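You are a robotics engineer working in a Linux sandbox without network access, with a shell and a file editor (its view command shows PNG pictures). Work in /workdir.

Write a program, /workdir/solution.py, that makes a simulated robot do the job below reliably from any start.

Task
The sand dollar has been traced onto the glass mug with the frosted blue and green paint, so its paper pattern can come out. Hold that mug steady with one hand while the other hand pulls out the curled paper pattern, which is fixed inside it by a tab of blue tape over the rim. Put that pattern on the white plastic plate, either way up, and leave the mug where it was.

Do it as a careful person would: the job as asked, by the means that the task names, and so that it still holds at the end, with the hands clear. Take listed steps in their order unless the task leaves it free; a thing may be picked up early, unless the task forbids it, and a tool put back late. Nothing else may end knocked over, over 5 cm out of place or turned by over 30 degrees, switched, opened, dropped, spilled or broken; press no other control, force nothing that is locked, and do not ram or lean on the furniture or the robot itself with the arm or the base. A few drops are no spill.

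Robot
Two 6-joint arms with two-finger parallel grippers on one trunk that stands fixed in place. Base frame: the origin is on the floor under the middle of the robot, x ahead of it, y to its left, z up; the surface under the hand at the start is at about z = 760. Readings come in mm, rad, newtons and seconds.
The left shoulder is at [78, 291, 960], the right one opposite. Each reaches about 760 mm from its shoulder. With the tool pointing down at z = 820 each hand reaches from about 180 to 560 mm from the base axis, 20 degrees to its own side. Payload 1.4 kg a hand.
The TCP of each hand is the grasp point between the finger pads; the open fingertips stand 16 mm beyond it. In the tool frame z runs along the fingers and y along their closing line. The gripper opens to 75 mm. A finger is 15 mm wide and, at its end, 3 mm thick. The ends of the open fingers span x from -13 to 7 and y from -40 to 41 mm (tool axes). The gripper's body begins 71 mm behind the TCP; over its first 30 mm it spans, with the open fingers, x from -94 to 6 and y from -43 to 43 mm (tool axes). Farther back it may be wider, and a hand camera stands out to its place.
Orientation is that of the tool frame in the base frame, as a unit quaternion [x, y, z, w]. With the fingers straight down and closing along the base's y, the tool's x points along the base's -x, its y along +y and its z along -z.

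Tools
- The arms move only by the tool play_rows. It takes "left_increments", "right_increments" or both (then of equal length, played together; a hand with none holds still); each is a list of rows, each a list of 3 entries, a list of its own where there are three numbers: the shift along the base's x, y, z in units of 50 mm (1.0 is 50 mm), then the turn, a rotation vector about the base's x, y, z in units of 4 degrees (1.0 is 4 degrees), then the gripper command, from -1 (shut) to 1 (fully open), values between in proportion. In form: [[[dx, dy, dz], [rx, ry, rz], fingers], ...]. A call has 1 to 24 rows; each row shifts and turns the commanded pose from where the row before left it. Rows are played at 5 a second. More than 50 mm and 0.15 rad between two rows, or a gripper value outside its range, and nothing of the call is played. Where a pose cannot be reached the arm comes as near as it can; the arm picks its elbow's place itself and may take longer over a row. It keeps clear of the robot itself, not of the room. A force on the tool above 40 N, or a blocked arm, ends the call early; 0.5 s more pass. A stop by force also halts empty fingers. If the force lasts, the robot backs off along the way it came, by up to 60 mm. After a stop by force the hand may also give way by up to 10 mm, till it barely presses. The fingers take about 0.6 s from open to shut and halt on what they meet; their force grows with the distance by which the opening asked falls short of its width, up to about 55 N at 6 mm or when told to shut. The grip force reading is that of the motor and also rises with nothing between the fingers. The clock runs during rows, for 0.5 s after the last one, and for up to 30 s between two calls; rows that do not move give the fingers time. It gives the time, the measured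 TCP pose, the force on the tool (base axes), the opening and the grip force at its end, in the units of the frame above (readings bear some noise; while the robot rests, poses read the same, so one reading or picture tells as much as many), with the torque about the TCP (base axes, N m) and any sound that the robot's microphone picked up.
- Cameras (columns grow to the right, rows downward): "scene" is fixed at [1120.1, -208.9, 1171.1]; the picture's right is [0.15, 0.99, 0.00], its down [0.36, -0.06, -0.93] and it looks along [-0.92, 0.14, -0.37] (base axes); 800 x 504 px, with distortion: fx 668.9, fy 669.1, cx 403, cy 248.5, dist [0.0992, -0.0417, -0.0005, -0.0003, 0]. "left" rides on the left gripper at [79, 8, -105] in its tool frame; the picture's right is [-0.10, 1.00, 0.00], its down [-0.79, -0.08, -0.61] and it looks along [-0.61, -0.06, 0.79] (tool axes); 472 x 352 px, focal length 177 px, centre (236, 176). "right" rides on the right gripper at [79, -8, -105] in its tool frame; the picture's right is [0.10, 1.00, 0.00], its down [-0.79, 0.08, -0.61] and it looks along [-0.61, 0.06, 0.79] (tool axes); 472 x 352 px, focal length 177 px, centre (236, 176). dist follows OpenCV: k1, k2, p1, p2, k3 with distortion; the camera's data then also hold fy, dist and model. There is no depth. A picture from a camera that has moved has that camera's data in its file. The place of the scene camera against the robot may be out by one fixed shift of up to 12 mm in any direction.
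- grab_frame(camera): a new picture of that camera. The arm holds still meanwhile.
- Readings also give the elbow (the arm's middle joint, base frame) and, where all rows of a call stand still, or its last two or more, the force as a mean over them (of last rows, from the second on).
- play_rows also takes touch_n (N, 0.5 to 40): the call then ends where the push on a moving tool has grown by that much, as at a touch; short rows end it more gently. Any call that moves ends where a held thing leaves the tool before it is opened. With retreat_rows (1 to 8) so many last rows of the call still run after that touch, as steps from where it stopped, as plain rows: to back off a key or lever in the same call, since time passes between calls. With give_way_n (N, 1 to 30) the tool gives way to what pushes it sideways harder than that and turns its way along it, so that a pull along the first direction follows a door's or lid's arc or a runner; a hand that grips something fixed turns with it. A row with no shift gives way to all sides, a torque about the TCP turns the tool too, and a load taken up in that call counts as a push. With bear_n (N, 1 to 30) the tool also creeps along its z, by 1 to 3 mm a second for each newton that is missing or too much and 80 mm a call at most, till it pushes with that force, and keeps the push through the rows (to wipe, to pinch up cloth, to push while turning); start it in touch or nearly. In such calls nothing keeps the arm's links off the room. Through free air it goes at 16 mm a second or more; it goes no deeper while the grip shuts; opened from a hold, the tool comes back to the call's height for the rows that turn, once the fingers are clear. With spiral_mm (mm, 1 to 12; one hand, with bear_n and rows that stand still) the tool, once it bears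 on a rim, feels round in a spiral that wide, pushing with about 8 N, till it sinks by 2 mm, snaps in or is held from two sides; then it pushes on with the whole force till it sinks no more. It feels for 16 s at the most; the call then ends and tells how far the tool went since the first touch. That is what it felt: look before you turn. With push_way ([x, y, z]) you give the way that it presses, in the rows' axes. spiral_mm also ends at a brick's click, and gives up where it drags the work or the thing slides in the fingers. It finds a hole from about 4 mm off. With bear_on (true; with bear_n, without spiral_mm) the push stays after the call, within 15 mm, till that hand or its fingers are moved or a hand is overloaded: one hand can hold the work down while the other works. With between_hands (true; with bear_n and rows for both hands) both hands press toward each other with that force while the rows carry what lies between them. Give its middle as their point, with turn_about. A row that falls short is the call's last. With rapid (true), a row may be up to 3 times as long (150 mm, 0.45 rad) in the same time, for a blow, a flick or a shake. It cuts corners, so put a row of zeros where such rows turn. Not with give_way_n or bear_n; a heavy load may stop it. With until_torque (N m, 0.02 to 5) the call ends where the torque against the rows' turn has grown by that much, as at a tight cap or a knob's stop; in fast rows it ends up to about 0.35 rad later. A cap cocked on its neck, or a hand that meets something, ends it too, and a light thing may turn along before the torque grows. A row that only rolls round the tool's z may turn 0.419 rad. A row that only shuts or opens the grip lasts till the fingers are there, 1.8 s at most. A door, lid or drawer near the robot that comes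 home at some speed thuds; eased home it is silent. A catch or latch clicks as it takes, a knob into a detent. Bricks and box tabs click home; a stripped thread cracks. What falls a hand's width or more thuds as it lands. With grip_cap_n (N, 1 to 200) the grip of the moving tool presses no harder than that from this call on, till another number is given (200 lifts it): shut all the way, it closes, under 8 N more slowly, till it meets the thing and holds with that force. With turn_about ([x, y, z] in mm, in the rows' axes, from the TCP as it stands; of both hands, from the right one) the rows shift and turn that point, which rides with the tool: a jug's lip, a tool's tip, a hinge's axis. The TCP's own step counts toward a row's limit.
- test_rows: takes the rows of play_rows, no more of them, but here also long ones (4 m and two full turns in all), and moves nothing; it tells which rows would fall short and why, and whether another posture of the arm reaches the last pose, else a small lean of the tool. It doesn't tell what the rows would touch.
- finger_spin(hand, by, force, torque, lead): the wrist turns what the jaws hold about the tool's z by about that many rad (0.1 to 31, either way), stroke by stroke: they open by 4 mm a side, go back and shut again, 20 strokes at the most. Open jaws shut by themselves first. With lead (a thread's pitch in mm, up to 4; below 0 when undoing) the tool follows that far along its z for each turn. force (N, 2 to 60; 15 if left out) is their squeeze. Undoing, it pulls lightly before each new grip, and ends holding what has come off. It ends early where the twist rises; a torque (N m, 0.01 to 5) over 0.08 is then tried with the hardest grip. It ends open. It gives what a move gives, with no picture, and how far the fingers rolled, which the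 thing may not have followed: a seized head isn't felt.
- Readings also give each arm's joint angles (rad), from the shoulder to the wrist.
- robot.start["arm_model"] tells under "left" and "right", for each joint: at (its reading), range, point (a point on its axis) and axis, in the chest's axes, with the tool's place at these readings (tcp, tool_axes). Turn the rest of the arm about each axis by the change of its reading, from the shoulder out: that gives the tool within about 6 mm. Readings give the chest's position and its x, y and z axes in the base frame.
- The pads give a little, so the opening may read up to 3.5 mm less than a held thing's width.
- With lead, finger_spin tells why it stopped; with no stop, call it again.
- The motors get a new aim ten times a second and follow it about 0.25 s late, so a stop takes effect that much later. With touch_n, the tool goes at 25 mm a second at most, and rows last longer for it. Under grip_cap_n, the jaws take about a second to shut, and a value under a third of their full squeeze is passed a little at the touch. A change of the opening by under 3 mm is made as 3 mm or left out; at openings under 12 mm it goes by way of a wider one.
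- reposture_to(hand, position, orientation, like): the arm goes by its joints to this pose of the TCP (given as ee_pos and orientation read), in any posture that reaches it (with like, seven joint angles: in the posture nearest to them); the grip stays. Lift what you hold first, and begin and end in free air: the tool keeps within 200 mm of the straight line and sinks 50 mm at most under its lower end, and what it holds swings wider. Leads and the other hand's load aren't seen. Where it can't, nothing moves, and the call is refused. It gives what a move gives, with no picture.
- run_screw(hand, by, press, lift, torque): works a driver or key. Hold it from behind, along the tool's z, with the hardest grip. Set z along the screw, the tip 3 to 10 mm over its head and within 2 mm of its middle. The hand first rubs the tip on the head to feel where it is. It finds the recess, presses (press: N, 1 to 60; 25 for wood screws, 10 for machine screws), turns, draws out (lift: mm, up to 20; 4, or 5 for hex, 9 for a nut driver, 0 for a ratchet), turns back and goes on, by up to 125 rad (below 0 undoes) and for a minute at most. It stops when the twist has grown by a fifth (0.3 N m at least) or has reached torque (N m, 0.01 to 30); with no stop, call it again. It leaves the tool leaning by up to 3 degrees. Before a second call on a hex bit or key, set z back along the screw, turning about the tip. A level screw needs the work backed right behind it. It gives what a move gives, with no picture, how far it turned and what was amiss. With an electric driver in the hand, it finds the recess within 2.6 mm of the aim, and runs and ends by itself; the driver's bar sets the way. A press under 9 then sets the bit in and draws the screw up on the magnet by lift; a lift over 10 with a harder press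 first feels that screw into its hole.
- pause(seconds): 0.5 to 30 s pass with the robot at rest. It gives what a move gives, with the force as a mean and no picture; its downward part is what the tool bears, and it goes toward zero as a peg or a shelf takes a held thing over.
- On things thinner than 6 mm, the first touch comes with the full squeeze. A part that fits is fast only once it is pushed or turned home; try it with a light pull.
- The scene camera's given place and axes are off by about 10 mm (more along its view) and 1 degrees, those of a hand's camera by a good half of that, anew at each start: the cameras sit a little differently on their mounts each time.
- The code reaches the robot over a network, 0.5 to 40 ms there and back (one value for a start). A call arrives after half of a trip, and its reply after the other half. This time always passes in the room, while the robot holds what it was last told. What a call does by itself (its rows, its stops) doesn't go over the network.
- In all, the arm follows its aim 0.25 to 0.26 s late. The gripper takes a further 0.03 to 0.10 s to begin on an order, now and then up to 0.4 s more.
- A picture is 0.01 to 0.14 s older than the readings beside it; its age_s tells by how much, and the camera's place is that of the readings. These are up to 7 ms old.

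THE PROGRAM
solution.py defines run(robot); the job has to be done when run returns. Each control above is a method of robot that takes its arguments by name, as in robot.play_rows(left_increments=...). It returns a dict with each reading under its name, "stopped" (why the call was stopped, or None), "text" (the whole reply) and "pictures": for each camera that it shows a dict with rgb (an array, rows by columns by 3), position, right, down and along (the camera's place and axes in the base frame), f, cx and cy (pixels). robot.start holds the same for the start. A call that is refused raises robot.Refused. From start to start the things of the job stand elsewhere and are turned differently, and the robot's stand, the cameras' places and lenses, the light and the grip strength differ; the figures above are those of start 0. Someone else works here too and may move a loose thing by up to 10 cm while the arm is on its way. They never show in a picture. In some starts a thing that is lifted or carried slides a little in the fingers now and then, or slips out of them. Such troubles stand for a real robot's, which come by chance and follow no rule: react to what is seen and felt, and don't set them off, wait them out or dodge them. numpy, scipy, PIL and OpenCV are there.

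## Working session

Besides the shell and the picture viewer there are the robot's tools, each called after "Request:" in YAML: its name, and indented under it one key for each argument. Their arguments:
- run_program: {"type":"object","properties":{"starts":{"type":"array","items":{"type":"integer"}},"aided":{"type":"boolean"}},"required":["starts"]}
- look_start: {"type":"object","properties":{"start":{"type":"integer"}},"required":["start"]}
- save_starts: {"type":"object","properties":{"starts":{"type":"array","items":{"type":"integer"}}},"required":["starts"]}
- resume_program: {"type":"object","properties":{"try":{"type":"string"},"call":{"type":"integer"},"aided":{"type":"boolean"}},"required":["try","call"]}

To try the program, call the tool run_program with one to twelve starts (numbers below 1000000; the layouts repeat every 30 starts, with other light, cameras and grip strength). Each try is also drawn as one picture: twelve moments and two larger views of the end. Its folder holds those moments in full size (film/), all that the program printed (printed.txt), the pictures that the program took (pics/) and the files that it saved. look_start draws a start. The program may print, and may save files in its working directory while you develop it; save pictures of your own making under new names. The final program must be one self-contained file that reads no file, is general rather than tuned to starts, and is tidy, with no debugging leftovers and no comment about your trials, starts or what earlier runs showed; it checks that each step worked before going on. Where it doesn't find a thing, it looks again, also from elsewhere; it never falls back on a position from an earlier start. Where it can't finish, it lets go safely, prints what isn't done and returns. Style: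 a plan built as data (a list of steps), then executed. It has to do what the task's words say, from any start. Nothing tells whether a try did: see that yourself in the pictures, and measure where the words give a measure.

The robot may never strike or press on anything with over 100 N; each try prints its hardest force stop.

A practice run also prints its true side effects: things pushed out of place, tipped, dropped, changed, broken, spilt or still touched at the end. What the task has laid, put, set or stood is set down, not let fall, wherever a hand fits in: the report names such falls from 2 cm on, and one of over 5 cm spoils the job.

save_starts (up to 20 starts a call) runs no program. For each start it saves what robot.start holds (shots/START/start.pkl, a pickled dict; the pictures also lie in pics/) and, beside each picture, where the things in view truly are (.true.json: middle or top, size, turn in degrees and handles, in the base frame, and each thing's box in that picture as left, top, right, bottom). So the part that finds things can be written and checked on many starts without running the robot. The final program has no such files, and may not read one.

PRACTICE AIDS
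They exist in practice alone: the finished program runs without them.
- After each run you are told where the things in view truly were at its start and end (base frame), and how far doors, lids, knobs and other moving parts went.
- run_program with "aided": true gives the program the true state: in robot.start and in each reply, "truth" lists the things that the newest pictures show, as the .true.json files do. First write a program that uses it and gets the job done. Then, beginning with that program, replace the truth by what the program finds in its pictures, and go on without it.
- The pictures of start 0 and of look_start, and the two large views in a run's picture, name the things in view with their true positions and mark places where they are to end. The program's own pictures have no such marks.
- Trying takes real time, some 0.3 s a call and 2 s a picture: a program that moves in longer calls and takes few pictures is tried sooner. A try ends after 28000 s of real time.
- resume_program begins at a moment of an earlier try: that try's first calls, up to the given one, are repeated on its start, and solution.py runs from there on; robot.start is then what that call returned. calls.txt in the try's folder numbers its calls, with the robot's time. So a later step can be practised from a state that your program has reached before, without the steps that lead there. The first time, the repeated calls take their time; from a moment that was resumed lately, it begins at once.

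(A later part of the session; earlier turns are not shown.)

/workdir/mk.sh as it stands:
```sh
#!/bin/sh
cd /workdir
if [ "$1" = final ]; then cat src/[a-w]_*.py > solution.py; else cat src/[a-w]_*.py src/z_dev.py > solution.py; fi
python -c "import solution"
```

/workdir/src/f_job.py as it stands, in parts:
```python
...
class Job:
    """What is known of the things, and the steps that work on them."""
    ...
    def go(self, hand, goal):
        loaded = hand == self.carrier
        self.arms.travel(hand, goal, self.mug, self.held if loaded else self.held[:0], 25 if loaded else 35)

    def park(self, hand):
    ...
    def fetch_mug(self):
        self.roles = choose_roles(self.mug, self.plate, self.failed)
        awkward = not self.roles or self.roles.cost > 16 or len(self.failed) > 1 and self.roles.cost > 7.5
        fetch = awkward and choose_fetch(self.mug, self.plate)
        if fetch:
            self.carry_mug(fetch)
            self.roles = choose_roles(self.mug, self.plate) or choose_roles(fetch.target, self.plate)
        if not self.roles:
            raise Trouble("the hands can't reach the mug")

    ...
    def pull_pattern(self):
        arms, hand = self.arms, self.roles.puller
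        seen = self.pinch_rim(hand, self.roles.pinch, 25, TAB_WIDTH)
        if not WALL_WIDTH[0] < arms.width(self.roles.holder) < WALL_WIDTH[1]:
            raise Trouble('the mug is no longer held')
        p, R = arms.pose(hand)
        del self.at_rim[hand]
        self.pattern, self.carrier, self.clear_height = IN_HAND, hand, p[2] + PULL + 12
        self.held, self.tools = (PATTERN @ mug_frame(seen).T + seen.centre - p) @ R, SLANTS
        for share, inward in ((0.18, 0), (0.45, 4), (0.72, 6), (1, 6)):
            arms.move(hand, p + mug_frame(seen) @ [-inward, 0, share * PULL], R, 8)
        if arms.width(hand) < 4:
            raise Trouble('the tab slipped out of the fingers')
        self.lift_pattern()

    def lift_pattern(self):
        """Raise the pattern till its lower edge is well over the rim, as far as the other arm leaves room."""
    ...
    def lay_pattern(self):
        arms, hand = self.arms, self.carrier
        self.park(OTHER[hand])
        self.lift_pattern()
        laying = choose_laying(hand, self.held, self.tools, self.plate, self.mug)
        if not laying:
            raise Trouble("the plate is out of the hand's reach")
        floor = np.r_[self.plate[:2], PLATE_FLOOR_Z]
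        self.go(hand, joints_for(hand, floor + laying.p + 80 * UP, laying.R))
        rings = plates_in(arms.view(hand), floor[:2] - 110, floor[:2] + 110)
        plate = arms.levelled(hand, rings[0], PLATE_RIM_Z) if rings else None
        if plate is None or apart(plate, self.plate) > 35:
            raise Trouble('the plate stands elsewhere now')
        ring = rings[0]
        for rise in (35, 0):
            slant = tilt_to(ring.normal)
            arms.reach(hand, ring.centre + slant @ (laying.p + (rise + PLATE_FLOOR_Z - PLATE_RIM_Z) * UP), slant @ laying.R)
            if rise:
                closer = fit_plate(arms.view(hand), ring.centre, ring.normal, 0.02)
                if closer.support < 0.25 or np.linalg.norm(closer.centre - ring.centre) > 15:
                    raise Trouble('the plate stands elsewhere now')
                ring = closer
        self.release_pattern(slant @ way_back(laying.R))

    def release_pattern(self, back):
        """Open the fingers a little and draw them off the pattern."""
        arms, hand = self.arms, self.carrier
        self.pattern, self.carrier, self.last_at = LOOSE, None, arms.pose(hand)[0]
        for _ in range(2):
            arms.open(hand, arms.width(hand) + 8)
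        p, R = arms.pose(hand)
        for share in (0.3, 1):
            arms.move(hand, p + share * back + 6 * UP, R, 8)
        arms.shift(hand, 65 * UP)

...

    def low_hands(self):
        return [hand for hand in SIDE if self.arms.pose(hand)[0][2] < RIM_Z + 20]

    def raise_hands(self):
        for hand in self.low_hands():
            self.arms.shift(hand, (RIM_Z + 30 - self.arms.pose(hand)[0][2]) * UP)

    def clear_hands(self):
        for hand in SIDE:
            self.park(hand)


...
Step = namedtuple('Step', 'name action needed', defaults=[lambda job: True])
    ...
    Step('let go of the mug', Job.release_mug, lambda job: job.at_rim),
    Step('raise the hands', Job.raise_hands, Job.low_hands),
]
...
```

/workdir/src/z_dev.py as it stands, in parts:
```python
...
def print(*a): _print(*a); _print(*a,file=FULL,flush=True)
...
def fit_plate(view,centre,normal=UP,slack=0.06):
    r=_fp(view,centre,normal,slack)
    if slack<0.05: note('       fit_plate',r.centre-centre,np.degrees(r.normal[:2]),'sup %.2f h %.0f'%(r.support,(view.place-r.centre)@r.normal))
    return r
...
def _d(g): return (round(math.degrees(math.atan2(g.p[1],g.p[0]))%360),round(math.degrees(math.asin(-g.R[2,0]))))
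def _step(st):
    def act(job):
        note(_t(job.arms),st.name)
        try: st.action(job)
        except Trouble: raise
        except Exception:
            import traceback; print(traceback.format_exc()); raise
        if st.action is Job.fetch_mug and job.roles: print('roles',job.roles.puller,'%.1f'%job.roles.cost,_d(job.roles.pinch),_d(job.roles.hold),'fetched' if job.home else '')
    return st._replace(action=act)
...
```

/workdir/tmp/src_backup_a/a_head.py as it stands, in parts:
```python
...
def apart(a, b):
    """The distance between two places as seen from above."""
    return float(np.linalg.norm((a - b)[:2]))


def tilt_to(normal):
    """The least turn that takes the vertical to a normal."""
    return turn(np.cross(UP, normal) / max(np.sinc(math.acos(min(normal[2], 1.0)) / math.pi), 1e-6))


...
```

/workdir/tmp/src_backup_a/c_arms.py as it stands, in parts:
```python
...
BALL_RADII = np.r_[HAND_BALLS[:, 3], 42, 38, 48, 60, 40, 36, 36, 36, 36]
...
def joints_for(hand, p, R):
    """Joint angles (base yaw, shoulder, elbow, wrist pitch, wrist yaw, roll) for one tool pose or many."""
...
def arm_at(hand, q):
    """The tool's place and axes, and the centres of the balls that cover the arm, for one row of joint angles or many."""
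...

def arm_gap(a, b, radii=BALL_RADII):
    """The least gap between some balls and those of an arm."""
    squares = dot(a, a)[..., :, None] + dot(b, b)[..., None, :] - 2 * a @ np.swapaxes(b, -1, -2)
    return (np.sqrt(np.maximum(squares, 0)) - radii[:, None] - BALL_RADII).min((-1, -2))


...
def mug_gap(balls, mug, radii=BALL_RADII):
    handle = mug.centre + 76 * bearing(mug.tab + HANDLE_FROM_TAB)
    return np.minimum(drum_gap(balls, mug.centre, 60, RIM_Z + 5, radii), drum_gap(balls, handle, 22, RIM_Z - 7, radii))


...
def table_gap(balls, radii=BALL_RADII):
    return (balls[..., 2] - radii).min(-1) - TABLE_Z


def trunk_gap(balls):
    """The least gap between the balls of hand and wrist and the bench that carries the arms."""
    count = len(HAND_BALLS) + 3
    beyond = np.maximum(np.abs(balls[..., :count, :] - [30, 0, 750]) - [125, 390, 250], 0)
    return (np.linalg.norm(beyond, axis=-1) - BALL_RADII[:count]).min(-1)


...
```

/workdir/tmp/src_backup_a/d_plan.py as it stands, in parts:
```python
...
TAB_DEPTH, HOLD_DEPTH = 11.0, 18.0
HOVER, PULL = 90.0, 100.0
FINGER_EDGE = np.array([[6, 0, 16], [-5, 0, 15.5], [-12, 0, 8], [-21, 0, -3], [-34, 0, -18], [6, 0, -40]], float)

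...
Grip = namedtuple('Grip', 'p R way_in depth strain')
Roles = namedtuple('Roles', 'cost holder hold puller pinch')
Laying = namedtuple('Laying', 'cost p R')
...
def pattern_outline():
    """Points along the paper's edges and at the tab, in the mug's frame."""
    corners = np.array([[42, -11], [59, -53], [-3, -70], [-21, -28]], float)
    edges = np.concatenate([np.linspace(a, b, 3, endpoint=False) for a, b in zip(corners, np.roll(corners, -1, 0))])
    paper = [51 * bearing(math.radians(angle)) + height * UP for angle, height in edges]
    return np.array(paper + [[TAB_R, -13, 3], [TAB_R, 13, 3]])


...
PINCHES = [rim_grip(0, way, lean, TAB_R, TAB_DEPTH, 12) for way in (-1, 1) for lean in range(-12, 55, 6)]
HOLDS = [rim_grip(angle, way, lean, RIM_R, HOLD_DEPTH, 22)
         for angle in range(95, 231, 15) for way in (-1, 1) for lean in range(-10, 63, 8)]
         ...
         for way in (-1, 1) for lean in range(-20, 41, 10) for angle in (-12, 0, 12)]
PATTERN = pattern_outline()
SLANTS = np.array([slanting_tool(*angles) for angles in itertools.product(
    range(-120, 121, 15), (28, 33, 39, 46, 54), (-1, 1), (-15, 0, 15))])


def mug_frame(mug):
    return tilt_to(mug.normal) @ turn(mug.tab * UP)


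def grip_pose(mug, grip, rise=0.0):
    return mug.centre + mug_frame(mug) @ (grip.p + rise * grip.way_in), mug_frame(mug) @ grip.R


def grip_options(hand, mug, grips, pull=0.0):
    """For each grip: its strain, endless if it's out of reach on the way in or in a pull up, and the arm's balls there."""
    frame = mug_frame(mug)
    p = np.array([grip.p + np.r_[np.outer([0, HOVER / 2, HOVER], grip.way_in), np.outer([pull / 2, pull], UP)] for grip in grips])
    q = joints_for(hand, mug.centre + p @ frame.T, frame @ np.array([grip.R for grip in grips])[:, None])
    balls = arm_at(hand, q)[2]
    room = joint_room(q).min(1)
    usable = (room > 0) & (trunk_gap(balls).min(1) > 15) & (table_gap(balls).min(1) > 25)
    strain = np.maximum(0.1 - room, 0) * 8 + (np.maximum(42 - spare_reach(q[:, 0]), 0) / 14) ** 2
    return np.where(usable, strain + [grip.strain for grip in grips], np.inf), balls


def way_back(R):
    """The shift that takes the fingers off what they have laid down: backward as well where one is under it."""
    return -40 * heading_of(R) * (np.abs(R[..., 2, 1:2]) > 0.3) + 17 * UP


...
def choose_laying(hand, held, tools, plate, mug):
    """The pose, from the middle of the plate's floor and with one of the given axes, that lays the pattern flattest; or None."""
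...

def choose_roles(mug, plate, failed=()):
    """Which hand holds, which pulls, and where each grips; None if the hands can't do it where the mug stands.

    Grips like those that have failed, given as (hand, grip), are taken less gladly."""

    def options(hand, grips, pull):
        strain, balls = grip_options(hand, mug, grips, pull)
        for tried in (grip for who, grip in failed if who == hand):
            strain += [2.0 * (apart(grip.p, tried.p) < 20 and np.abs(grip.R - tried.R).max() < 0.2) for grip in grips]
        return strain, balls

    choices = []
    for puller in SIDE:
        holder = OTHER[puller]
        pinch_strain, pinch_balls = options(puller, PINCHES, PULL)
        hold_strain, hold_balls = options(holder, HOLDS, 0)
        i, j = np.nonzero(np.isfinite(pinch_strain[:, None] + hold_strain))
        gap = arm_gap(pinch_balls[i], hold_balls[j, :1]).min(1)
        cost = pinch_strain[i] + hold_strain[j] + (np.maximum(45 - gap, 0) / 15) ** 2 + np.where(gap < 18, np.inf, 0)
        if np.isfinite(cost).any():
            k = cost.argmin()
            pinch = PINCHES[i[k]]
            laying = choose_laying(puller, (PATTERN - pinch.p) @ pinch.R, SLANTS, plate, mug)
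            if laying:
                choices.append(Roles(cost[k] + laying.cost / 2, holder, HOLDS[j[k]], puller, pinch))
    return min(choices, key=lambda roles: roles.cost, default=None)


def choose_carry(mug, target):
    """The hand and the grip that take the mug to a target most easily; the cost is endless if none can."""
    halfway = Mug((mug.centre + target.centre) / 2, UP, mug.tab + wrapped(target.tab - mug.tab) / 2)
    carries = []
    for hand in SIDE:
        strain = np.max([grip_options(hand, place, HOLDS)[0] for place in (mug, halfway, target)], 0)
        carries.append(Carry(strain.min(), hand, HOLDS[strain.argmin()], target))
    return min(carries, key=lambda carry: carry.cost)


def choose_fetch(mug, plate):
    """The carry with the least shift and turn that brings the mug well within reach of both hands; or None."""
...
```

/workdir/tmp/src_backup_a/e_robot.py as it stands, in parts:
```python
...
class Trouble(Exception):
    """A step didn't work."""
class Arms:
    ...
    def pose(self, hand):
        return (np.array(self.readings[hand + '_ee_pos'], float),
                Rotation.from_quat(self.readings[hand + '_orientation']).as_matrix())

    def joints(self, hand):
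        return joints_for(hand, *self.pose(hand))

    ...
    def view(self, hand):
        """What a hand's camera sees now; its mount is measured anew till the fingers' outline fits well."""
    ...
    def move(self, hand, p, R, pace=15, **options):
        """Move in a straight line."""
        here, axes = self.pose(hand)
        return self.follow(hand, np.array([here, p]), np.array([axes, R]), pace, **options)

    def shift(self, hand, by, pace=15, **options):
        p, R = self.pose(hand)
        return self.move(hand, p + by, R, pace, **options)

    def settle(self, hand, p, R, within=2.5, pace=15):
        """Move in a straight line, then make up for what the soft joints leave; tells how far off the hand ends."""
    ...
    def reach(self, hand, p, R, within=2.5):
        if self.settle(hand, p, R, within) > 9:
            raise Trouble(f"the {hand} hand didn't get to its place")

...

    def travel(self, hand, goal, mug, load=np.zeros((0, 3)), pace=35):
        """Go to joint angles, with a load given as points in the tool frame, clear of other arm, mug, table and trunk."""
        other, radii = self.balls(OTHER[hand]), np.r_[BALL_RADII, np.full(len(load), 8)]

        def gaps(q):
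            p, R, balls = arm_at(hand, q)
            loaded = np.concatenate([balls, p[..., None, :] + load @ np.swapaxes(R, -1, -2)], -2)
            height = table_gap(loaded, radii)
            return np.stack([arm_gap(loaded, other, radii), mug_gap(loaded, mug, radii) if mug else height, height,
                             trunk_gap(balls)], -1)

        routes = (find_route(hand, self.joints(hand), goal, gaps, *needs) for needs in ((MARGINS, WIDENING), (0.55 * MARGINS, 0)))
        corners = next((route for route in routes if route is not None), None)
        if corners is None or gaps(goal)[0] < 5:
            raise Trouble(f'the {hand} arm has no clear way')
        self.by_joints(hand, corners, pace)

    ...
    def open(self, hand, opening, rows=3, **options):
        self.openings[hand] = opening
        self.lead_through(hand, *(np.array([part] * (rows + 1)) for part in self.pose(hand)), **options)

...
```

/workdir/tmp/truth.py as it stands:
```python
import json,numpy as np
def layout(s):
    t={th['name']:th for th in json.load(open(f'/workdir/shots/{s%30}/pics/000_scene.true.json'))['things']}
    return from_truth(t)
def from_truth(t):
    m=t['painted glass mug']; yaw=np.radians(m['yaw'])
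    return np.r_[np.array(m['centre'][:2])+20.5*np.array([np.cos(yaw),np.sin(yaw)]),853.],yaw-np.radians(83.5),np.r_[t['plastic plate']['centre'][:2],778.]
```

Request:
resume_program:
  try: "022_start3003"
  call: 32

```text
start 3003: the program ran to its end; ended at 53 s after 3 calls; force stops 0; side effects: mug is still touched; pattern is still touched; picture: runs/028_start3003/film.png
truly, at the start (base frame, mm): painted glass mug middle [414.0, 130.0, 807.0], turned -35.0 degrees; taped pattern middle [420.0, 77.0, 822.0], turned -35.0 degrees; plastic plate middle [460.0, -245.0, 769.0], turned -54.0 degrees; mixing cup middle [670.0, -385.0, 780.0], turned -90.0 degrees
truly, at the end (base frame, mm): painted glass mug middle [417.0, 141.0, 807.0], turned -46.0 degrees; taped pattern middle [410.0, 95.0, 943.0], turned -49.0 degrees; plastic plate middle [460.0, -245.0, 769.0], turned -54.0 degrees; masking tape roll middle [741.0, 309.0, 772.0], turned -65.0 degrees; upturned paint cap middle [795.0, 121.0, 768.0], turned -70.0 degrees; primer cap middle [808.0, 271.0, 841.0], turned -6.0 degrees; primer bottle middle [808.0, 271.0, 803.0], turned -6.0 degrees; paper towel middle [812.0, -17.0, 761.0], its own corners [[681.0, 11.0, 761.0], [737.0, -128.0, 761.0], [943.0, -45.0, 761.0], [888.0, 93.0, 761.0]], 100% lying open; sand dollar pattern middle [875.0, 255.0, 761.0], its own corners [[832.0, 252.0, 761.0], [860.0, 215.0, 761.0], [919.0, 259.0, 761.0], [890.0, 296.0, 761.0]], 100% lying open; blue-stained cup middle [813.0, -127.0, 820.0], turned -90.0 degrees; grey paint bottle middle [924.0, 64.0, 810.0], turned -106.0 degrees
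```

Request:
resume_program:
  try: "022_start3003"
  call: 33

```text
start 3003: the program ran to its end; ended at 55 s after 3 calls; force stops 0; side effects: pattern is still touched; picture: runs/029_start3003/film.png
truly, at the start (base frame, mm): painted glass mug middle [414.0, 130.0, 807.0], turned -35.0 degrees; taped pattern middle [420.0, 77.0, 822.0], turned -35.0 degrees; plastic plate middle [460.0, -245.0, 769.0], turned -54.0 degrees; mixing cup middle [670.0, -385.0, 780.0], turned -90.0 degrees
truly, at the end (base frame, mm): painted glass mug middle [417.0, 141.0, 807.0], turned -46.0 degrees; taped pattern middle [410.0, 95.0, 942.0], turned -49.0 degrees; plastic plate middle [460.0, -245.0, 769.0], turned -54.0 degrees; masking tape roll middle [741.0, 309.0, 772.0], turned -65.0 degrees; upturned paint cap middle [795.0, 121.0, 768.0], turned -70.0 degrees; primer cap middle [808.0, 271.0, 841.0], turned -6.0 degrees; primer bottle middle [808.0, 271.0, 803.0], turned -6.0 degrees; paper towel middle [812.0, -17.0, 761.0], its own corners [[681.0, 11.0, 761.0], [737.0, -128.0, 761.0], [943.0, -45.0, 761.0], [888.0, 93.0, 761.0]], 100% lying open; sand dollar pattern middle [875.0, 255.0, 761.0], its own corners [[832.0, 252.0, 761.0], [860.0, 215.0, 761.0], [919.0, 259.0, 761.0], [890.0, 296.0, 761.0]], 100% lying open; blue-stained cup middle [813.0, -127.0, 820.0], turned -90.0 degrees
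```

```bash
cd /workdir; ./mk.sh; cat tmp/lib.py; cat tmp/slack.py
```

```text
import sys,glob,time,pickle; sys.path.insert(0,'/workdir/tmp')
exec(''.join(open(f).read() for f in sorted(glob.glob('/workdir/src/[a-w]_*.py'))))
from truth import *
np.set_printoptions(precision=1,suppress=True,linewidth=170)
from lib import *
def d(g): 
    return (round(math.degrees(math.atan2(g.p[1],g.p[0]))%360),round(math.degrees(math.asin(-g.R[2,0]))))
def slack(hand,mug,grip,up=0):
    p,R=grip_pose(mug,grip); q=joints_for(hand,p+up*UP,R); b=q[2]-FOREARM_SKEW
    return UPPER_ARM+FOREARM-math.sqrt(UPPER_ARM**2+FOREARM**2+2*UPPER_ARM*FOREARM*math.cos(b))
for s in range(30):
    c,tab,plate=layout(s); mug=Mug(c,UP,tab); t=time.time(); r=choose_roles(mug,plate); pre=''
    if not r or r.cost>14:
        f=choose_fetch(mug,plate)
        if not f: print(s,None); continue
        pre='FETCH(%s) %s %s %s %.0f cost %.1f slack %.0f'%(r and round(r.cost,1),f.hand,d(f.grip),f.target.centre-c,math.degrees(f.target.tab-tab),f.cost,slack(f.hand,mug,f.grip)); mug=f.target; r=choose_roles(mug,plate)
    print(s,r.puller,'cost %.1f'%r.cost,d(r.pinch),d(r.hold),'slack pinch %.0f top %.0f hold %.0f'%(slack(r.puller,mug,r.pinch),slack(r.puller,mug,r.pinch,100),slack(r.holder,mug,r.hold)),pre,'%.1fs'%(time.time()-t))
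```

```bash
cd /workdir/tmp; cat > gaps.py <<'EOF'
from lib import *
def d(g): return (round(math.degrees(math.atan2(g.p[1],g.p[0]))%360),round(math.degrees(math.asin(-g.R[2,0]))))
out=[]
for s in range(30):
    c,tab,plate=layout(s); mug=Mug(c,UP,tab); r=choose_roles(mug,plate); pre=''
    if not r or r.cost>16:
        f=choose_fetch(mug,plate); pre='F'; mug=f.target; r=choose_roles(mug,plate)
    out.append((mug,plate,r))
    hb=np.array([arm_at(r.holder,joints_for(r.holder,*grip_pose(mug,r.hold,k)))[2] for k in (0,20,40,60,80)])
    pat=PATTERN@mug_frame(mug).T+mug.centre
    rad=np.zeros(len(pat))
    g1=min(arm_gap(pat+k*UP,hb[0],rad) for k in (0,30,60,90,120))
    g2=arm_gap((pat+120*UP)[None],hb,rad).min()
    p,R=grip_pose(mug,r.pinch); pb=arm_at(r.puller,joints_for(r.puller,p+120*UP,R))[2]
    g3=arm_gap(pb[None],hb).min()
    print(s,pre,r.puller,'%.1f'%r.cost,d(r.pinch),d(r.hold),'pattern in pull %.0f  pattern vs way out %.0f  arm vs way out %.0f'%(g1,g2,g3))
EOF
python gaps.py
```

```text
0  left 6.3 (4, -6) (164, 38) pattern in pull 28  pattern vs way out 27  arm vs way out 21
1  right 8.0 (352, 54) (145, 30) pattern in pull 16  pattern vs way out 16  arm vs way out 24
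2  right 8.4 (352, 36) (158, 54) pattern in pull 53  pattern vs way out 53  arm vs way out 27
3  left 12.4 (352, 54) (126, 62) pattern in pull -11  pattern vs way out -8  arm vs way out 24
4  right 6.7 (352, 48) (192, -10) pattern in pull 39  pattern vs way out 39  arm vs way out 35
5  left 6.4 (4, 0) (179, 38) pattern in pull 38  pattern vs way out 38  arm vs way out 19
6  right 5.9 (352, 42) (177, -10) pattern in pull 27  pattern vs way out 27  arm vs way out 28
7  left 7.3 (5, 12) (212, 54) pattern in pull 55  pattern vs way out 55  arm vs way out 44
8  left 6.6 (3, -12) (165, 46) pattern in pull 28  pattern vs way out 26  arm vs way out 34
9  left 7.8 (357, -12) (231, 62) pattern in pull 62  pattern vs way out 62  arm vs way out 49
10  left 12.1 (354, 18) (184, 62) pattern in pull 53  pattern vs way out 53  arm vs way out 35
11  left 7.1 (6, 18) (158, 54) pattern in pull 53  pattern vs way out 53  arm vs way out 37
12 F right 6.3 (357, -12) (203, 54) pattern in pull 47  pattern vs way out 46  arm vs way out 38
13  left 8.4 (352, 54) (119, 38) pattern in pull -6  pattern vs way out -7  arm vs way out 26
14  right 6.5 (356, -6) (206, 38) pattern in pull 46  pattern vs way out 48  arm vs way out 17
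15  right 6.9 (8, 48) (205, 30) pattern in pull 46  pattern vs way out 47  arm vs way out 19
16  left 7.0 (4, 0) (179, 38) pattern in pull 38  pattern vs way out 38  arm vs way out 19
17 F right 5.7 (8, 48) (178, -10) pattern in pull 54  pattern vs way out 54  arm vs way out 34
18  right 6.7 (355, 12) (175, 46) pattern in pull 49  pattern vs way out 49  arm vs way out 24
19  left 7.3 (6, 24) (197, 54) pattern in pull 47  pattern vs way out 47  arm vs way out 34
20 F right 6.9 (8, 54) (208, -10) pattern in pull 37  pattern vs way out 36  arm vs way out 35
21  left 6.7 (5, 12) (195, 46) pattern in pull 49  pattern vs way out 49  arm vs way out 24
22  right 6.4 (357, -12) (205, 46) pattern in pull 48  pattern vs way out 46  arm vs way out 31
23  left 7.8 (5, 12) (180, 46) pattern in pull 39  pattern vs way out 39  arm vs way out 23
24  left 6.8 (4, 0) (179, 38) pattern in pull 38  pattern vs way out 38  arm vs way out 18
25  left 13.4 (352, 54) (126, 62) pattern in pull -11  pattern vs way out -8  arm vs way out 24
26  left 5.9 (4, -6) (164, 38) pattern in pull 28  pattern vs way out 27  arm vs way out 21
27  right 8.1 (8, 54) (223, -10) pattern in pull 24  pattern vs way out 24  arm vs way out 14
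28  right 6.5 (6, 18) (175, 46) pattern in pull 49  pattern vs way out 49  arm vs way out 25
29  left 6.6 (4, 0) (179, 38) pattern in pull 38  pattern vs way out 38  arm vs way out 19
```

```bash
cd /workdir; python - <<'EOF'
s=open('src/d_plan.py').read()
s=s.replace('''    choices = []
    for puller in SIDE:
        holder = OTHER[puller]
        pinch_strain, pinch_balls = options(puller, PINCHES, PULL)
        hold_strain, hold_balls = options(holder, HOLDS, 0)
        i, j = np.nonzero(np.isfinite(pinch_strain[:, None] + hold_strain))
        gap = arm_gap(pinch_balls[i], hold_balls[j, :1]).min(1)
        cost = pinch_strain[i] + hold_strain[j] + (np.maximum(45 - gap, 0) / 15) ** 2 + np.where(gap < 18, np.inf, 0)
''','''    def crowding(gap, least, ample):
        return np.where(gap < least, np.inf, (np.maximum(ample - gap, 0) / 15) ** 2)

    drawn = np.concatenate([PATTERN + rise * UP for rise in range(0, 125, 40)]) @ mug_frame(mug).T + mug.centre
    choices = []
    for puller in SIDE:
        holder = OTHER[puller]
        pinch_strain, pinch_balls = options(puller, PINCHES, PULL)
        hold_strain, hold_balls = options(holder, HOLDS, 0)
        hold_strain += crowding(arm_gap(drawn, hold_balls[:, :3], np.zeros(len(drawn))).min(1), 12, 40)
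        i, j = np.nonzero(np.isfinite(pinch_strain[:, None] + hold_strain))
        cost = pinch_strain[i] + hold_strain[j] + crowding(arm_gap(pinch_balls[i], hold_balls[j, :1]).min(1), 18, 45)
        cost += crowding(arm_gap(pinch_balls[i, -1:], hold_balls[j, 1:3]).min(1), 5, 30)
''')
open('src/d_plan.py','w').write(s)
EOF
cd tmp; time python gaps.py
```

```text
0  right 7.1 (8, 48) (208, -10) pattern in pull 37  pattern vs way out 36  arm vs way out 26
1  right 9.4 (352, 42) (158, 54) pattern in pull 53  pattern vs way out 53  arm vs way out 37
2  right 8.4 (352, 36) (158, 54) pattern in pull 53  pattern vs way out 53  arm vs way out 27
3 F right 5.8 (353, 30) (222, -10) pattern in pull 55  pattern vs way out 55  arm vs way out 24
4  right 6.7 (352, 48) (192, -10) pattern in pull 39  pattern vs way out 39  arm vs way out 35
5  left 6.8 (4, 0) (179, 38) pattern in pull 38  pattern vs way out 38  arm vs way out 19
6  right 6.2 (352, 48) (192, -10) pattern in pull 38  pattern vs way out 38  arm vs way out 34
7  left 7.3 (5, 12) (212, 54) pattern in pull 55  pattern vs way out 55  arm vs way out 44
8  left 7.0 (4, -6) (180, 46) pattern in pull 39  pattern vs way out 39  arm vs way out 32
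9  left 7.8 (357, -12) (231, 62) pattern in pull 62  pattern vs way out 62  arm vs way out 49
10  left 12.1 (354, 18) (184, 62) pattern in pull 53  pattern vs way out 53  arm vs way out 35
11  left 7.1 (6, 18) (158, 54) pattern in pull 53  pattern vs way out 53  arm vs way out 37
12 F right 6.3 (357, -12) (203, 54) pattern in pull 47  pattern vs way out 46  arm vs way out 38
13  left 14.3 (352, 54) (156, 62) pattern in pull 13  pattern vs way out 16  arm vs way out 40
14  right 6.8 (357, -12) (190, 30) pattern in pull 44  pattern vs way out 44  arm vs way out 20
15  right 7.0 (8, 48) (205, 30) pattern in pull 46  pattern vs way out 47  arm vs way out 19
16  left 7.5 (4, 0) (179, 38) pattern in pull 38  pattern vs way out 38  arm vs way out 19
17 F right 5.7 (8, 48) (178, -10) pattern in pull 54  pattern vs way out 54  arm vs way out 34
18  right 6.8 (355, 12) (175, 46) pattern in pull 49  pattern vs way out 49  arm vs way out 24
19  left 7.3 (6, 24) (197, 54) pattern in pull 47  pattern vs way out 47  arm vs way out 34
20 F right 6.9 (8, 54) (208, -10) pattern in pull 37  pattern vs way out 36  arm vs way out 35
21  left 6.7 (5, 12) (195, 46) pattern in pull 49  pattern vs way out 49  arm vs way out 24
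22  right 6.4 (357, -12) (205, 46) pattern in pull 48  pattern vs way out 46  arm vs way out 31
23  left 7.9 (5, 12) (195, 46) pattern in pull 49  pattern vs way out 49  arm vs way out 27
24  left 7.2 (4, 0) (179, 38) pattern in pull 38  pattern vs way out 38  arm vs way out 18
25 F right 5.3 (8, 42) (178, -10) pattern in pull 54  pattern vs way out 54  arm vs way out 25
26  left 6.8 (4, -6) (164, 38) pattern in pull 28  pattern vs way out 27  arm vs way out 21
27  left 9.1 (4, 0) (171, 62) pattern in pull 26  pattern vs way out 27  arm vs way out 40
28  right 6.2 (357, -12) (190, 46) pattern in pull 53  pattern vs way out 53  arm vs way out 32
29  left 7.0 (4, 0) (179, 38) pattern in pull 38  pattern vs way out 38  arm vs way out 19
real	0m42.566s
user	0m38.624s
sys	0m4.099s
```

```bash
cd /workdir; python - <<'EOF'
s=open('src/d_plan.py').read()
s=s.replace('''HOVER, PULL = 90.0, 100.0
''','''HOVER = 90.0
''')
s=s.replace('''Roles = namedtuple('Roles', 'cost holder hold puller pinch')''','''Roles = namedtuple('Roles', 'cost holder hold puller pinch pull')''')
s=s.replace('''PATTERN = pattern_outline()
''','''PATTERN = pattern_outline()
# The tab's ways out, in the mug's frame: straight up, or swerving aside once the tape is off.
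PULLS = np.array([[[0, 0, 18], [-4, 0, 45], [-6, 0, 72], [-6, 0, 100]],
                  [[0, 0, 18], [-8, -12, 45], [-14, -28, 72], [-20, -45, 100]]], float)
''')
s=s.replace('''def grip_options(hand, mug, grips, pull=0.0):
    """For each grip: its strain, endless if it's out of reach on the way in or in a pull up, and the arm's balls there."""
    frame = mug_frame(mug)
    p = np.array([grip.p + np.r_[np.outer([0, HOVER / 2, HOVER], grip.way_in), np.outer([pull / 2, pull], UP)] for grip in grips])
''','''def grip_options(hand, mug, grips, pull=np.zeros((0, 3))):
    """For each grip: its strain, endless if it's out of reach on the way in or in a pull, and the arm's balls there."""
    frame = mug_frame(mug)
    p = np.array([grip.p + np.r_[np.outer([0, HOVER / 2, HOVER], grip.way_in), pull] for grip in grips])
''')
i=s.index('def choose_roles'); j=s.index('def choose_carry')
s=s[:i]+'''def crowding(gap, least, ample):
    return np.where(gap < least, np.inf, (np.maximum(ample - gap, 0) / 15) ** 2)


def choose_grips(puller, pull, mug, failed):
    """The easiest pair of grips for a pull that keeps both hands and the pattern apart, on the way in and out too.

    Grips like those that have failed, given as (hand, grip), are taken less gladly."""

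    def options(hand, grips, *way):
        strain, balls = grip_options(hand, mug, grips, *way)
        for tried in (grip for who, grip in failed if who == hand):
            strain += [2.0 * (apart(grip.p, tried.p) < 20 and np.abs(grip.R - tried.R).max() < 0.2) for grip in grips]
        return strain, balls

    pinch_strain, pinch_balls = options(puller, PINCHES, pull[1::2])
    hold_strain, hold_balls = options(OTHER[puller], HOLDS)
    drawn = (PATTERN + np.r_[pull, pull[-1:] + 20 * UP][:, None]) @ mug_frame(mug).T + mug.centre
    usable, radii = np.isfinite(hold_strain), np.zeros(len(PATTERN))
    hold_strain[usable] += crowding(arm_gap(drawn, hold_balls[usable, :1], radii).min(1), 5, 35)
    hold_strain[usable] += crowding(arm_gap(drawn[-1], hold_balls[usable, 1:], radii).min(1), 15, 40)
    i, j = np.nonzero(np.isfinite(pinch_strain[:, None] + hold_strain))
    cost = pinch_strain[i] + hold_strain[j] + crowding(arm_gap(pinch_balls[i], hold_balls[j, :1]).min(1), 18, 45)
    cost += crowding(arm_gap(pinch_balls[i, -1:], hold_balls[j, 1:]).min(1), 5, 30) + abs(pull[-1, 1]) / 60
    if not np.isfinite(cost).any():
        return None
    k = cost.argmin()
    return Roles(cost[k], OTHER[puller], HOLDS[j[k]], puller, PINCHES[i[k]], pull)


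def cheapest(choices):
    return min(filter(None, choices), key=lambda choice: choice.cost, default=None)


def choose_roles(mug, plate, failed=()):
    """Which hand holds, which pulls, and where each grips; None if the hands can't do it where the mug stands."""
    choices = []
    for puller in SIDE:
        roles = cheapest(choose_grips(puller, pull, mug, failed) for pull in PULLS)
        laying = roles and choose_laying(puller, (PATTERN - roles.pinch.p) @ roles.pinch.R, SLANTS, plate, mug)
        if laying:
            choices.append(roles._replace(cost=roles.cost + laying.cost / 2))
    return cheapest(choices)


'''+s[j:]
s=s.replace("    return min(carries, key=lambda carry: carry.cost)\n","    return cheapest(carries)\n")
open('src/d_plan.py','w').write(s)

g=open('tmp/gaps.py').read()
g=g.replace("for k in (0,30,60,90,120))","for k in r.pull@mug_frame(mug).T)").replace("pat+k*UP","pat+k").replace("pat+120*UP","pat+top").replace("p+120*UP","p+top")
g=g.replace("    rad=","    top=mug_frame(mug)@(r.pull[-1]+20*UP); rad=").replace("d(r.pinch),d(r.hold),","d(r.pinch),d(r.hold),r.pull[-1,1],")
open('tmp/gaps.py','w').write(g)
EOF
cd tmp; time python gaps.py
```

```text
0  right 7.7 (8, 48) (208, -10) 0.0 pattern in pull 33  pattern vs way out 32  arm vs way out 25
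1  right 9.4 (352, 42) (158, 54) 0.0 pattern in pull 50  pattern vs way out 48  arm vs way out 33
2  right 8.2 (352, 36) (158, 54) 0.0 pattern in pull 50  pattern vs way out 48  arm vs way out 23
3  left 15.1 (352, 54) (104, 38) -45.0 pattern in pull 9  pattern vs way out 13  arm vs way out 51
4  right 6.7 (352, 48) (192, -10) 0.0 pattern in pull 33  pattern vs way out 33  arm vs way out 33
5  left 7.9 (6, 18) (212, 54) 0.0 pattern in pull 53  pattern vs way out 50  arm vs way out 38
6  right 6.3 (352, 48) (192, -10) 0.0 pattern in pull 33  pattern vs way out 33  arm vs way out 32
7  left 8.0 (6, 18) (212, 54) 0.0 pattern in pull 53  pattern vs way out 50  arm vs way out 38
8  right 7.7 (8, 54) (220, 30) 0.0 pattern in pull 33  pattern vs way out 32  arm vs way out 23
9  left 9.2 (8, 36) (216, 62) 0.0 pattern in pull 53  pattern vs way out 50  arm vs way out 46
10 F right 6.2 (352, 48) (192, -10) 0.0 pattern in pull 33  pattern vs way out 33  arm vs way out 34
11  left 7.6 (6, 24) (158, 54) 0.0 pattern in pull 50  pattern vs way out 48  arm vs way out 37
12 F right 6.9 (357, -12) (203, 54) 0.0 pattern in pull 40  pattern vs way out 41  arm vs way out 32
13  left 11.4 (352, 54) (119, 38) -45.0 pattern in pull 15  pattern vs way out 15  arm vs way out 50
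14  right 7.8 (4, -6) (128, 54) 0.0 pattern in pull 35  pattern vs way out 37  arm vs way out 29
15  right 7.7 (8, 54) (220, 30) 0.0 pattern in pull 33  pattern vs way out 32  arm vs way out 27
16  left 7.8 (357, -12) (227, 54) 0.0 pattern in pull 53  pattern vs way out 48  arm vs way out 37
17 F right 5.7 (8, 48) (178, -10) 0.0 pattern in pull 48  pattern vs way out 48  arm vs way out 31
18  right 7.6 (354, 18) (158, 54) 0.0 pattern in pull 50  pattern vs way out 48  arm vs way out 34
19  left 7.3 (6, 24) (197, 54) 0.0 pattern in pull 44  pattern vs way out 42  arm vs way out 30
20 F right 5.8 (8, 48) (193, -10) 0.0 pattern in pull 43  pattern vs way out 43  arm vs way out 26
21  left 7.4 (6, 18) (212, 54) 0.0 pattern in pull 53  pattern vs way out 50  arm vs way out 38
22  right 7.4 (357, -12) (205, 46) 0.0 pattern in pull 41  pattern vs way out 41  arm vs way out 25
23  left 8.6 (6, 18) (212, 54) 0.0 pattern in pull 53  pattern vs way out 50  arm vs way out 38
24  left 8.4 (6, 18) (212, 54) 0.0 pattern in pull 53  pattern vs way out 50  arm vs way out 38
25 F right 5.7 (8, 48) (178, -10) 0.0 pattern in pull 48  pattern vs way out 48  arm vs way out 33
26  left 6.9 (357, -12) (227, 54) 0.0 pattern in pull 53  pattern vs way out 48  arm vs way out 37
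27  left 10.1 (4, 0) (171, 62) 0.0 pattern in pull 22  pattern vs way out 21  arm vs way out 35
28  right 6.8 (357, -12) (203, 54) 0.0 pattern in pull 40  pattern vs way out 41  arm vs way out 32
29  left 7.6 (6, 18) (212, 54) 0.0 pattern in pull 53  pattern vs way out 50  arm vs way out 38
real	0m44.277s
user	0m40.366s
sys	0m4.025s
```

```bash
cd /workdir/tmp; cat > g2.py <<'EOF'
from lib import *
def d(g): return (round(math.degrees(math.atan2(g.p[1],g.p[0]))%360),round(math.degrees(math.asin(-g.R[2,0]))))
for s,pu,pi,ho in ((3,'left',(352,54),(126,62)),(25,'left',(352,54),(126,62)),(13,'left',(352,54),(119,38)),(10,'left',(354,18),(184,62))):
    c,tab,plate=layout(s); mug=Mug(c,UP,tab)
    P=[g for g in PINCHES if d(g)==pi]; H=[g for g in HOLDS if d(g)==ho]
    P=min(P,key=lambda g:grip_options(pu,mug,[g])[0][0]); H=min(H,key=lambda g:grip_options(OTHER[pu],mug,[g])[0][0])
    hs,hb=grip_options(OTHER[pu],mug,[H]); hb=hb[0]
    print('layout',s,hs,grip_options(pu,mug,[P])[0])
    for pull in list(PULLS)+[np.array([[0,0,18],[-4,-6,45],[-8,-25,72],[-8,-50,100.]]),np.array([[0,0,18],[0,0,45],[0,0,72],[0,0,100.]])]:
        st,pb=grip_options(pu,mug,[P],pull[1::2]); pb=pb[0]
        drawn=(PATTERN+np.r_[pull,pull[-1:]+20*UP][:,None])@mug_frame(mug).T+mug.centre; r=np.zeros(len(PATTERN))
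        print('  ',pull[-1],st,'pat',arm_gap(drawn,hb[0],r),'out',arm_gap(drawn[-1],hb,r),'arm',arm_gap(pb,hb[0]),'armout',arm_gap(pb[-1],hb))
    D=np.linalg.norm(((PATTERN+72*UP)@mug_frame(mug).T+mug.centre)[:,None]-hb[0],axis=-1)-BALL_RADII; a,b=np.unravel_index(D.argmin(),D.shape)
    print('   closest',PATTERN[a],b,HAND_BALLS[b] if b<len(HAND_BALLS) else None,(hb[0][b]-mug.centre)@mug_frame(mug))
EOF
python g2.py
```

```text
layout 3 [3.3] [3.6]
   [ -6.   0. 100.] [3.6] pat [ 15.7  -0.2  -7.4  -8.6 -14. ] out [-14.    1.3  14.6] arm [18.1 48.5 64.3 26.2 21.6] armout [21.6 34.7 49.6]
   [-20. -45. 100.] [3.6] pat [15.7 10.8 14.2 27.5 22.3] out [22.3 42.9 59.1] arm [18.1 48.5 64.3 35.  54.8] armout [54.8 78.  91.8]
   [ -8. -50. 100.] [3.6] pat [15.7  5.6 13.8 33.5 30.1] out [30.1 48.6 62.7] arm [18.1 48.5 64.3 31.4 63.3] armout [63.3 82.9 98.3]
   [  0.   0. 100.] [3.6] pat [15.7  1.5 -7.4 -5.4 -8.1] out [-8.1  2.9 16.7] arm [18.1 48.5 64.3 28.  26. ] armout [26.  34.7 49.7]
   closest [ 30.5  40.9 -39. ] 11 [-10.  27. -66.  20.] [27.5 52.8 35.6]
layout 25 [4.2] [3.6]
   [ -6.   0. 100.] [3.6] pat [ 15.7  -0.2  -7.4  -8.6 -14. ] out [-14.    1.3  14.6] arm [18.1 48.5 64.3 26.2 21.6] armout [21.6 34.7 49.6]
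   [-20. -45. 100.] [3.6] pat [15.7 10.8 14.2 27.5 22.3] out [22.3 42.9 59.1] arm [18.1 48.5 64.3 35.  54.8] armout [54.8 78.  91.8]
   [ -8. -50. 100.] [3.6] pat [15.7  5.6 13.8 33.5 30.1] out [30.1 48.6 62.7] arm [18.1 48.5 64.3 31.4 63.3] armout [63.3 82.9 98.3]
   [  0.   0. 100.] [3.6] pat [15.7  1.5 -7.4 -5.4 -8.1] out [-8.1  2.9 16.7] arm [18.1 48.5 64.3 28.  26. ] armout [26.  34.7 49.7]
   closest [ 30.5  40.9 -39. ] 11 [-10.  27. -66.  20.] [27.5 52.8 35.6]
layout 13 [0.5] [3.6]
   [ -6.   0. 100.] [3.6] pat [30.9 11.5 -2.1 -9.8 -9.3] out [-9.3 -4.6 11.9] arm [23.4 46.9 63.8 24.2 27.9] armout [27.9 24.6 16.2]
   [-20. -45. 100.] [3.6] pat [30.9 15.4 15.5 21.1 14.8] out [14.8 30.7 42.5] arm [23.4 46.9 63.8 33.5 49.9] armout [49.9 55.5 50.2]
   [ -8. -50. 100.] [3.6] pat [30.9 14.  15.1 30.9 24.6] out [24.6 39.7 51. ] arm [23.4 46.9 63.8 29.4 61.7] armout [61.7 65.3 58.2]
   [  0.   0. 100.] [3.6] pat [30.9 14.   2.6 -5.  -5.6] out [-5.6 -2.  15.6] arm [23.4 46.9 63.8 26.  32.6] armout [32.6 26.3 20. ]
   closest [ 34.3  37.7 -25. ] 11 [-10.  27. -66.  20.] [15.5 44.4 57.5]
layout 10 [6.1] [0.1]
   [ -6.   0. 100.] [0.1] pat [69.3 58.1 52.3 49.3 47.5] out [47.5 63.3 77.6] arm [18.5 19.6 37.5 15.9 35.5] armout [35.5 27.4 38. ]
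   [-20. -45. 100.] [0.1] pat [69.3 49.7 37.7 25.7 23. ] out [23.  32.9 47.3] arm [18.5 19.6 37.5 12.2  8.4] armout [ 8.4  3.4 -1. ]
   [ -8. -50. 100.] [0.1] pat [69.3 55.5 44.1 35.7 32.2] out [32.2 43.1 56. ] arm [18.5 19.6 37.5 15.5 15.6] armout [15.6 15.9  6.7]
   [  0.   0. 100.] [0.1] pat [69.3 61.6 57.8 55.  53.4] out [53.4 67.9 82.7] arm [18.5 19.6 37.5 19.6 40.8] armout [40.8 31.6 43.2]
   closest [ 47.6 -18.3 -28. ] 5 [-44. -27. -66.  20.] [-24.2 -39.1  65.6]
```

```bash
cd /workdir; python - <<'EOF'
s=open('src/d_plan.py').read()
s=s.replace("[-8, -12, 45], [-14, -28, 72], [-20, -45, 100]]]","[-7, -14, 45], [-12, -32, 72], [-12, -50, 100]]]")
s=s.replace(".min(1), 18, 45)",".min(1), 14, 42)").replace(".min(1), 5, 30) + abs",".min(1), 5, 20) + abs").replace("radii).min(1), 5, 35)","radii).min(1), 5, 30)").replace("radii).min(1), 15, 40)","radii).min(1), 15, 35)")
open('src/d_plan.py','w').write(s)
EOF
cd tmp; sed -i 's/r.cost>16/r.cost>18/' gaps.py; time python gaps.py
```

```text
0  right 6.9 (8, 48) (208, -10) 0.0 pattern in pull 33  pattern vs way out 32  arm vs way out 25
1  right 8.7 (352, 42) (158, 54) 0.0 pattern in pull 50  pattern vs way out 48  arm vs way out 33
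2  right 7.6 (352, 36) (158, 54) 0.0 pattern in pull 50  pattern vs way out 48  arm vs way out 23
3  left 12.5 (352, 54) (104, 38) -50.0 pattern in pull 10  pattern vs way out 20  arm vs way out 58
4  right 6.4 (352, 48) (192, -10) 0.0 pattern in pull 33  pattern vs way out 33  arm vs way out 33
5  left 6.7 (4, 0) (179, 38) 0.0 pattern in pull 33  pattern vs way out 32  arm vs way out 13
6  right 6.0 (352, 48) (192, -10) 0.0 pattern in pull 33  pattern vs way out 33  arm vs way out 32
7  left 7.4 (6, 18) (212, 54) 0.0 pattern in pull 53  pattern vs way out 50  arm vs way out 38
8  right 6.7 (8, 42) (206, 38) 0.0 pattern in pull 42  pattern vs way out 43  arm vs way out 19
9  left 8.7 (8, 36) (216, 62) 0.0 pattern in pull 53  pattern vs way out 50  arm vs way out 46
10  left 11.9 (354, 18) (184, 62) 0.0 pattern in pull 49  pattern vs way out 47  arm vs way out 29
11  left 7.0 (6, 24) (158, 54) 0.0 pattern in pull 50  pattern vs way out 48  arm vs way out 37
12 F right 6.3 (357, -12) (203, 54) 0.0 pattern in pull 40  pattern vs way out 41  arm vs way out 32
13  left 9.5 (352, 54) (119, 38) -50.0 pattern in pull 17  pattern vs way out 23  arm vs way out 59
14  right 6.6 (356, 0) (191, 38) 0.0 pattern in pull 45  pattern vs way out 42  arm vs way out 13
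15  right 6.6 (8, 42) (191, 38) 0.0 pattern in pull 45  pattern vs way out 42  arm vs way out 22
16  left 7.4 (4, 0) (179, 38) 0.0 pattern in pull 33  pattern vs way out 32  arm vs way out 13
17 F right 5.4 (8, 48) (178, -10) 0.0 pattern in pull 48  pattern vs way out 48  arm vs way out 31
18  right 6.8 (355, 12) (175, 46) 0.0 pattern in pull 46  pattern vs way out 44  arm vs way out 19
19  left 6.7 (6, 24) (197, 54) 0.0 pattern in pull 44  pattern vs way out 42  arm vs way out 30
20 F right 6.9 (8, 54) (208, -10) 0.0 pattern in pull 33  pattern vs way out 32  arm vs way out 30
21  left 6.7 (5, 12) (195, 46) 0.0 pattern in pull 43  pattern vs way out 43  arm vs way out 20
22  right 6.7 (357, -12) (205, 46) 0.0 pattern in pull 41  pattern vs way out 41  arm vs way out 25
23  left 7.6 (5, 12) (195, 46) 0.0 pattern in pull 43  pattern vs way out 43  arm vs way out 21
24  left 7.3 (5, 12) (195, 46) 0.0 pattern in pull 43  pattern vs way out 43  arm vs way out 21
25  left 14.9 (352, 54) (126, 62) -50.0 pattern in pull 13  pattern vs way out 29  arm vs way out 65
26  left 6.3 (4, 0) (179, 38) 0.0 pattern in pull 33  pattern vs way out 32  arm vs way out 13
27  right 8.8 (8, 54) (223, -10) 0.0 pattern in pull 22  pattern vs way out 21  arm vs way out 15
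28  right 5.7 (8, 42) (205, 30) 0.0 pattern in pull 41  pattern vs way out 41  arm vs way out 23
29  left 6.9 (5, 12) (195, 46) 0.0 pattern in pull 43  pattern vs way out 43  arm vs way out 21
real	0m30.656s
user	0m27.782s
sys	0m3.063s
```

```bash
cd /workdir; python - <<'EOF'
s=open('src/f_job.py').read()
s=s.replace('''        loaded = hand == self.carrier
        self.arms.travel(hand, goal, self.mug, self.held if loaded else self.held[:0], 25 if loaded else 35)
''','''        loads = {who: self.held if who == self.carrier else self.held[:0] for who in SIDE}
        self.arms.travel(hand, goal, self.mug, loads, 25 if hand == self.carrier else 35)
''')
s=s.replace("self.roles.cost > 16 or","self.roles.cost > 17 or")
s=s.replace("IN_HAND, hand, p[2] + PULL + 12","IN_HAND, hand, p[2] + self.roles.pull[-1, 2] + 12")
s=s.replace('''        for share, inward in ((0.18, 0), (0.45, 4), (0.72, 6), (1, 6)):
            arms.move(hand, p + mug_frame(seen) @ [-inward, 0, share * PULL], R, 8)
''','''        for shift in self.roles.pull:
            arms.move(hand, p + mug_frame(seen) @ shift, R, 8)
''')
i=s.index("        ring = rings[0]\n"); j=s.index("    def release_pattern")
s=s[:i]+'''        arms.reach(hand, *laying_pose(rings[0], laying, 35))
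        ring = fit_plate(arms.view(hand), rings[0].centre, rings[0].normal, 0.02)
        if ring.support < 0.25 or np.linalg.norm(ring.centre - rings[0].centre) > 15:
            raise Trouble('the plate stands elsewhere now')
        for rise in (16, 0):
            p, R = laying_pose(ring, laying, rise)
            arms.settle(hand, p, R, 2.5 + rise / 4)
            if arms.pose(hand)[0][2] > p[2] + 9:  # the pattern's edge has met the plate
                break
        miss = arms.pose(hand)[0] - laying_pose(ring, laying)[0]
        if np.linalg.norm(miss[:2]) > 20 or miss[2] > 33:
            raise Trouble(f"the {hand} hand didn't get down to the plate")
        self.release_pattern(tilt_to(ring.normal) @ way_back(laying.R))

'''+s[j:]
s=s.replace('''    def low_hands(self):
        return [hand for hand in SIDE if self.arms.pose(hand)[0][2] < RIM_Z + 20]

    def raise_hands(self):
        for hand in self.low_hands():
            self.arms.shift(hand, (RIM_Z + 30 - self.arms.pose(hand)[0][2]) * UP)
''','''    def raise_hands(self):
        for hand in SIDE:
            p, R = self.arms.pose(hand)
            if p[2] < RIM_Z + 20:
                self.arms.settle(hand, np.r_[p[:2], RIM_Z + 35], R, 10)
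        if self.carrier:
            self.lift_pattern()
''')
s=s.replace("Step('raise the hands', Job.raise_hands, Job.low_hands),","Step('raise the hands', Job.raise_hands),")
open('src/f_job.py','w').write(s)

s=open('src/d_plan.py').read()
s=s.replace('''def crowding(gap''','''def laying_pose(ring, laying, rise=0.0):
    """The tool's pose for a laying, or so much above it, given the plate's rim as that hand sees it."""
    slant = tilt_to(ring.normal)
    return ring.centre + slant @ (laying.p + (rise + PLATE_FLOOR_Z - PLATE_RIM_Z) * UP), slant @ laying.R


def crowding(gap''')
open('src/d_plan.py','w').write(s)

s=open('src/c_arms.py').read()
s=s.replace('''def arm_gap(a, b, radii=BALL_RADII):
    """The least gap between some balls and those of an arm."""''','''def arm_gap(a, b, a_radii=BALL_RADII, b_radii=BALL_RADII):
    """The least gap between two sets of balls."""''').replace("- radii[:, None] - BALL_RADII).min((-1, -2))","- a_radii[:, None] - b_radii).min((-1, -2))")
s=s.replace('''def arm_gap(''','''def loaded_arm(hand, q, load):
    """The centres and radii of the balls that cover an arm and its load, given as points in the tool frame."""
    p, R, balls = arm_at(hand, q)
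    centres = np.concatenate([balls, p[..., None, :] + load @ np.swapaxes(R, -1, -2)], -2)
    return centres, np.r_[BALL_RADII, np.full(len(load), 8)]


def arm_gap(''',1)
open('src/c_arms.py','w').write(s)

s=open('src/e_robot.py').read()
i=s.index("    def travel("); j=s.index("        routes = ")
s=s[:i]+'''    def travel(self, hand, goal, mug, loads, pace):
        """Go to joint angles, clear of other arm, mug, table and trunk, and with the hands' loads clear as well."""
        other, other_radii = loaded_arm(OTHER[hand], self.joints(OTHER[hand]), loads[OTHER[hand]])

        def gaps(q):
            balls, radii = loaded_arm(hand, q, loads[hand])
            height = table_gap(balls, radii)
            return np.stack([arm_gap(balls, other, radii, other_radii), mug_gap(balls, mug, radii) if mug else height, height,
                             trunk_gap(balls)], -1)

'''+s[j:]
open('src/e_robot.py','w').write(s)
d=open('src/z_dev.py').read()
d=d.replace("_d(job.roles.hold),","_d(job.roles.hold),job.roles.pull[-1,1],")
open('src/z_dev.py','w').write(d)
EOF
./mk.sh; grep -n "PULL\b" solution.py; python -m pyflakes solution.py 2>/dev/null | head
```

```text
(no output)
```

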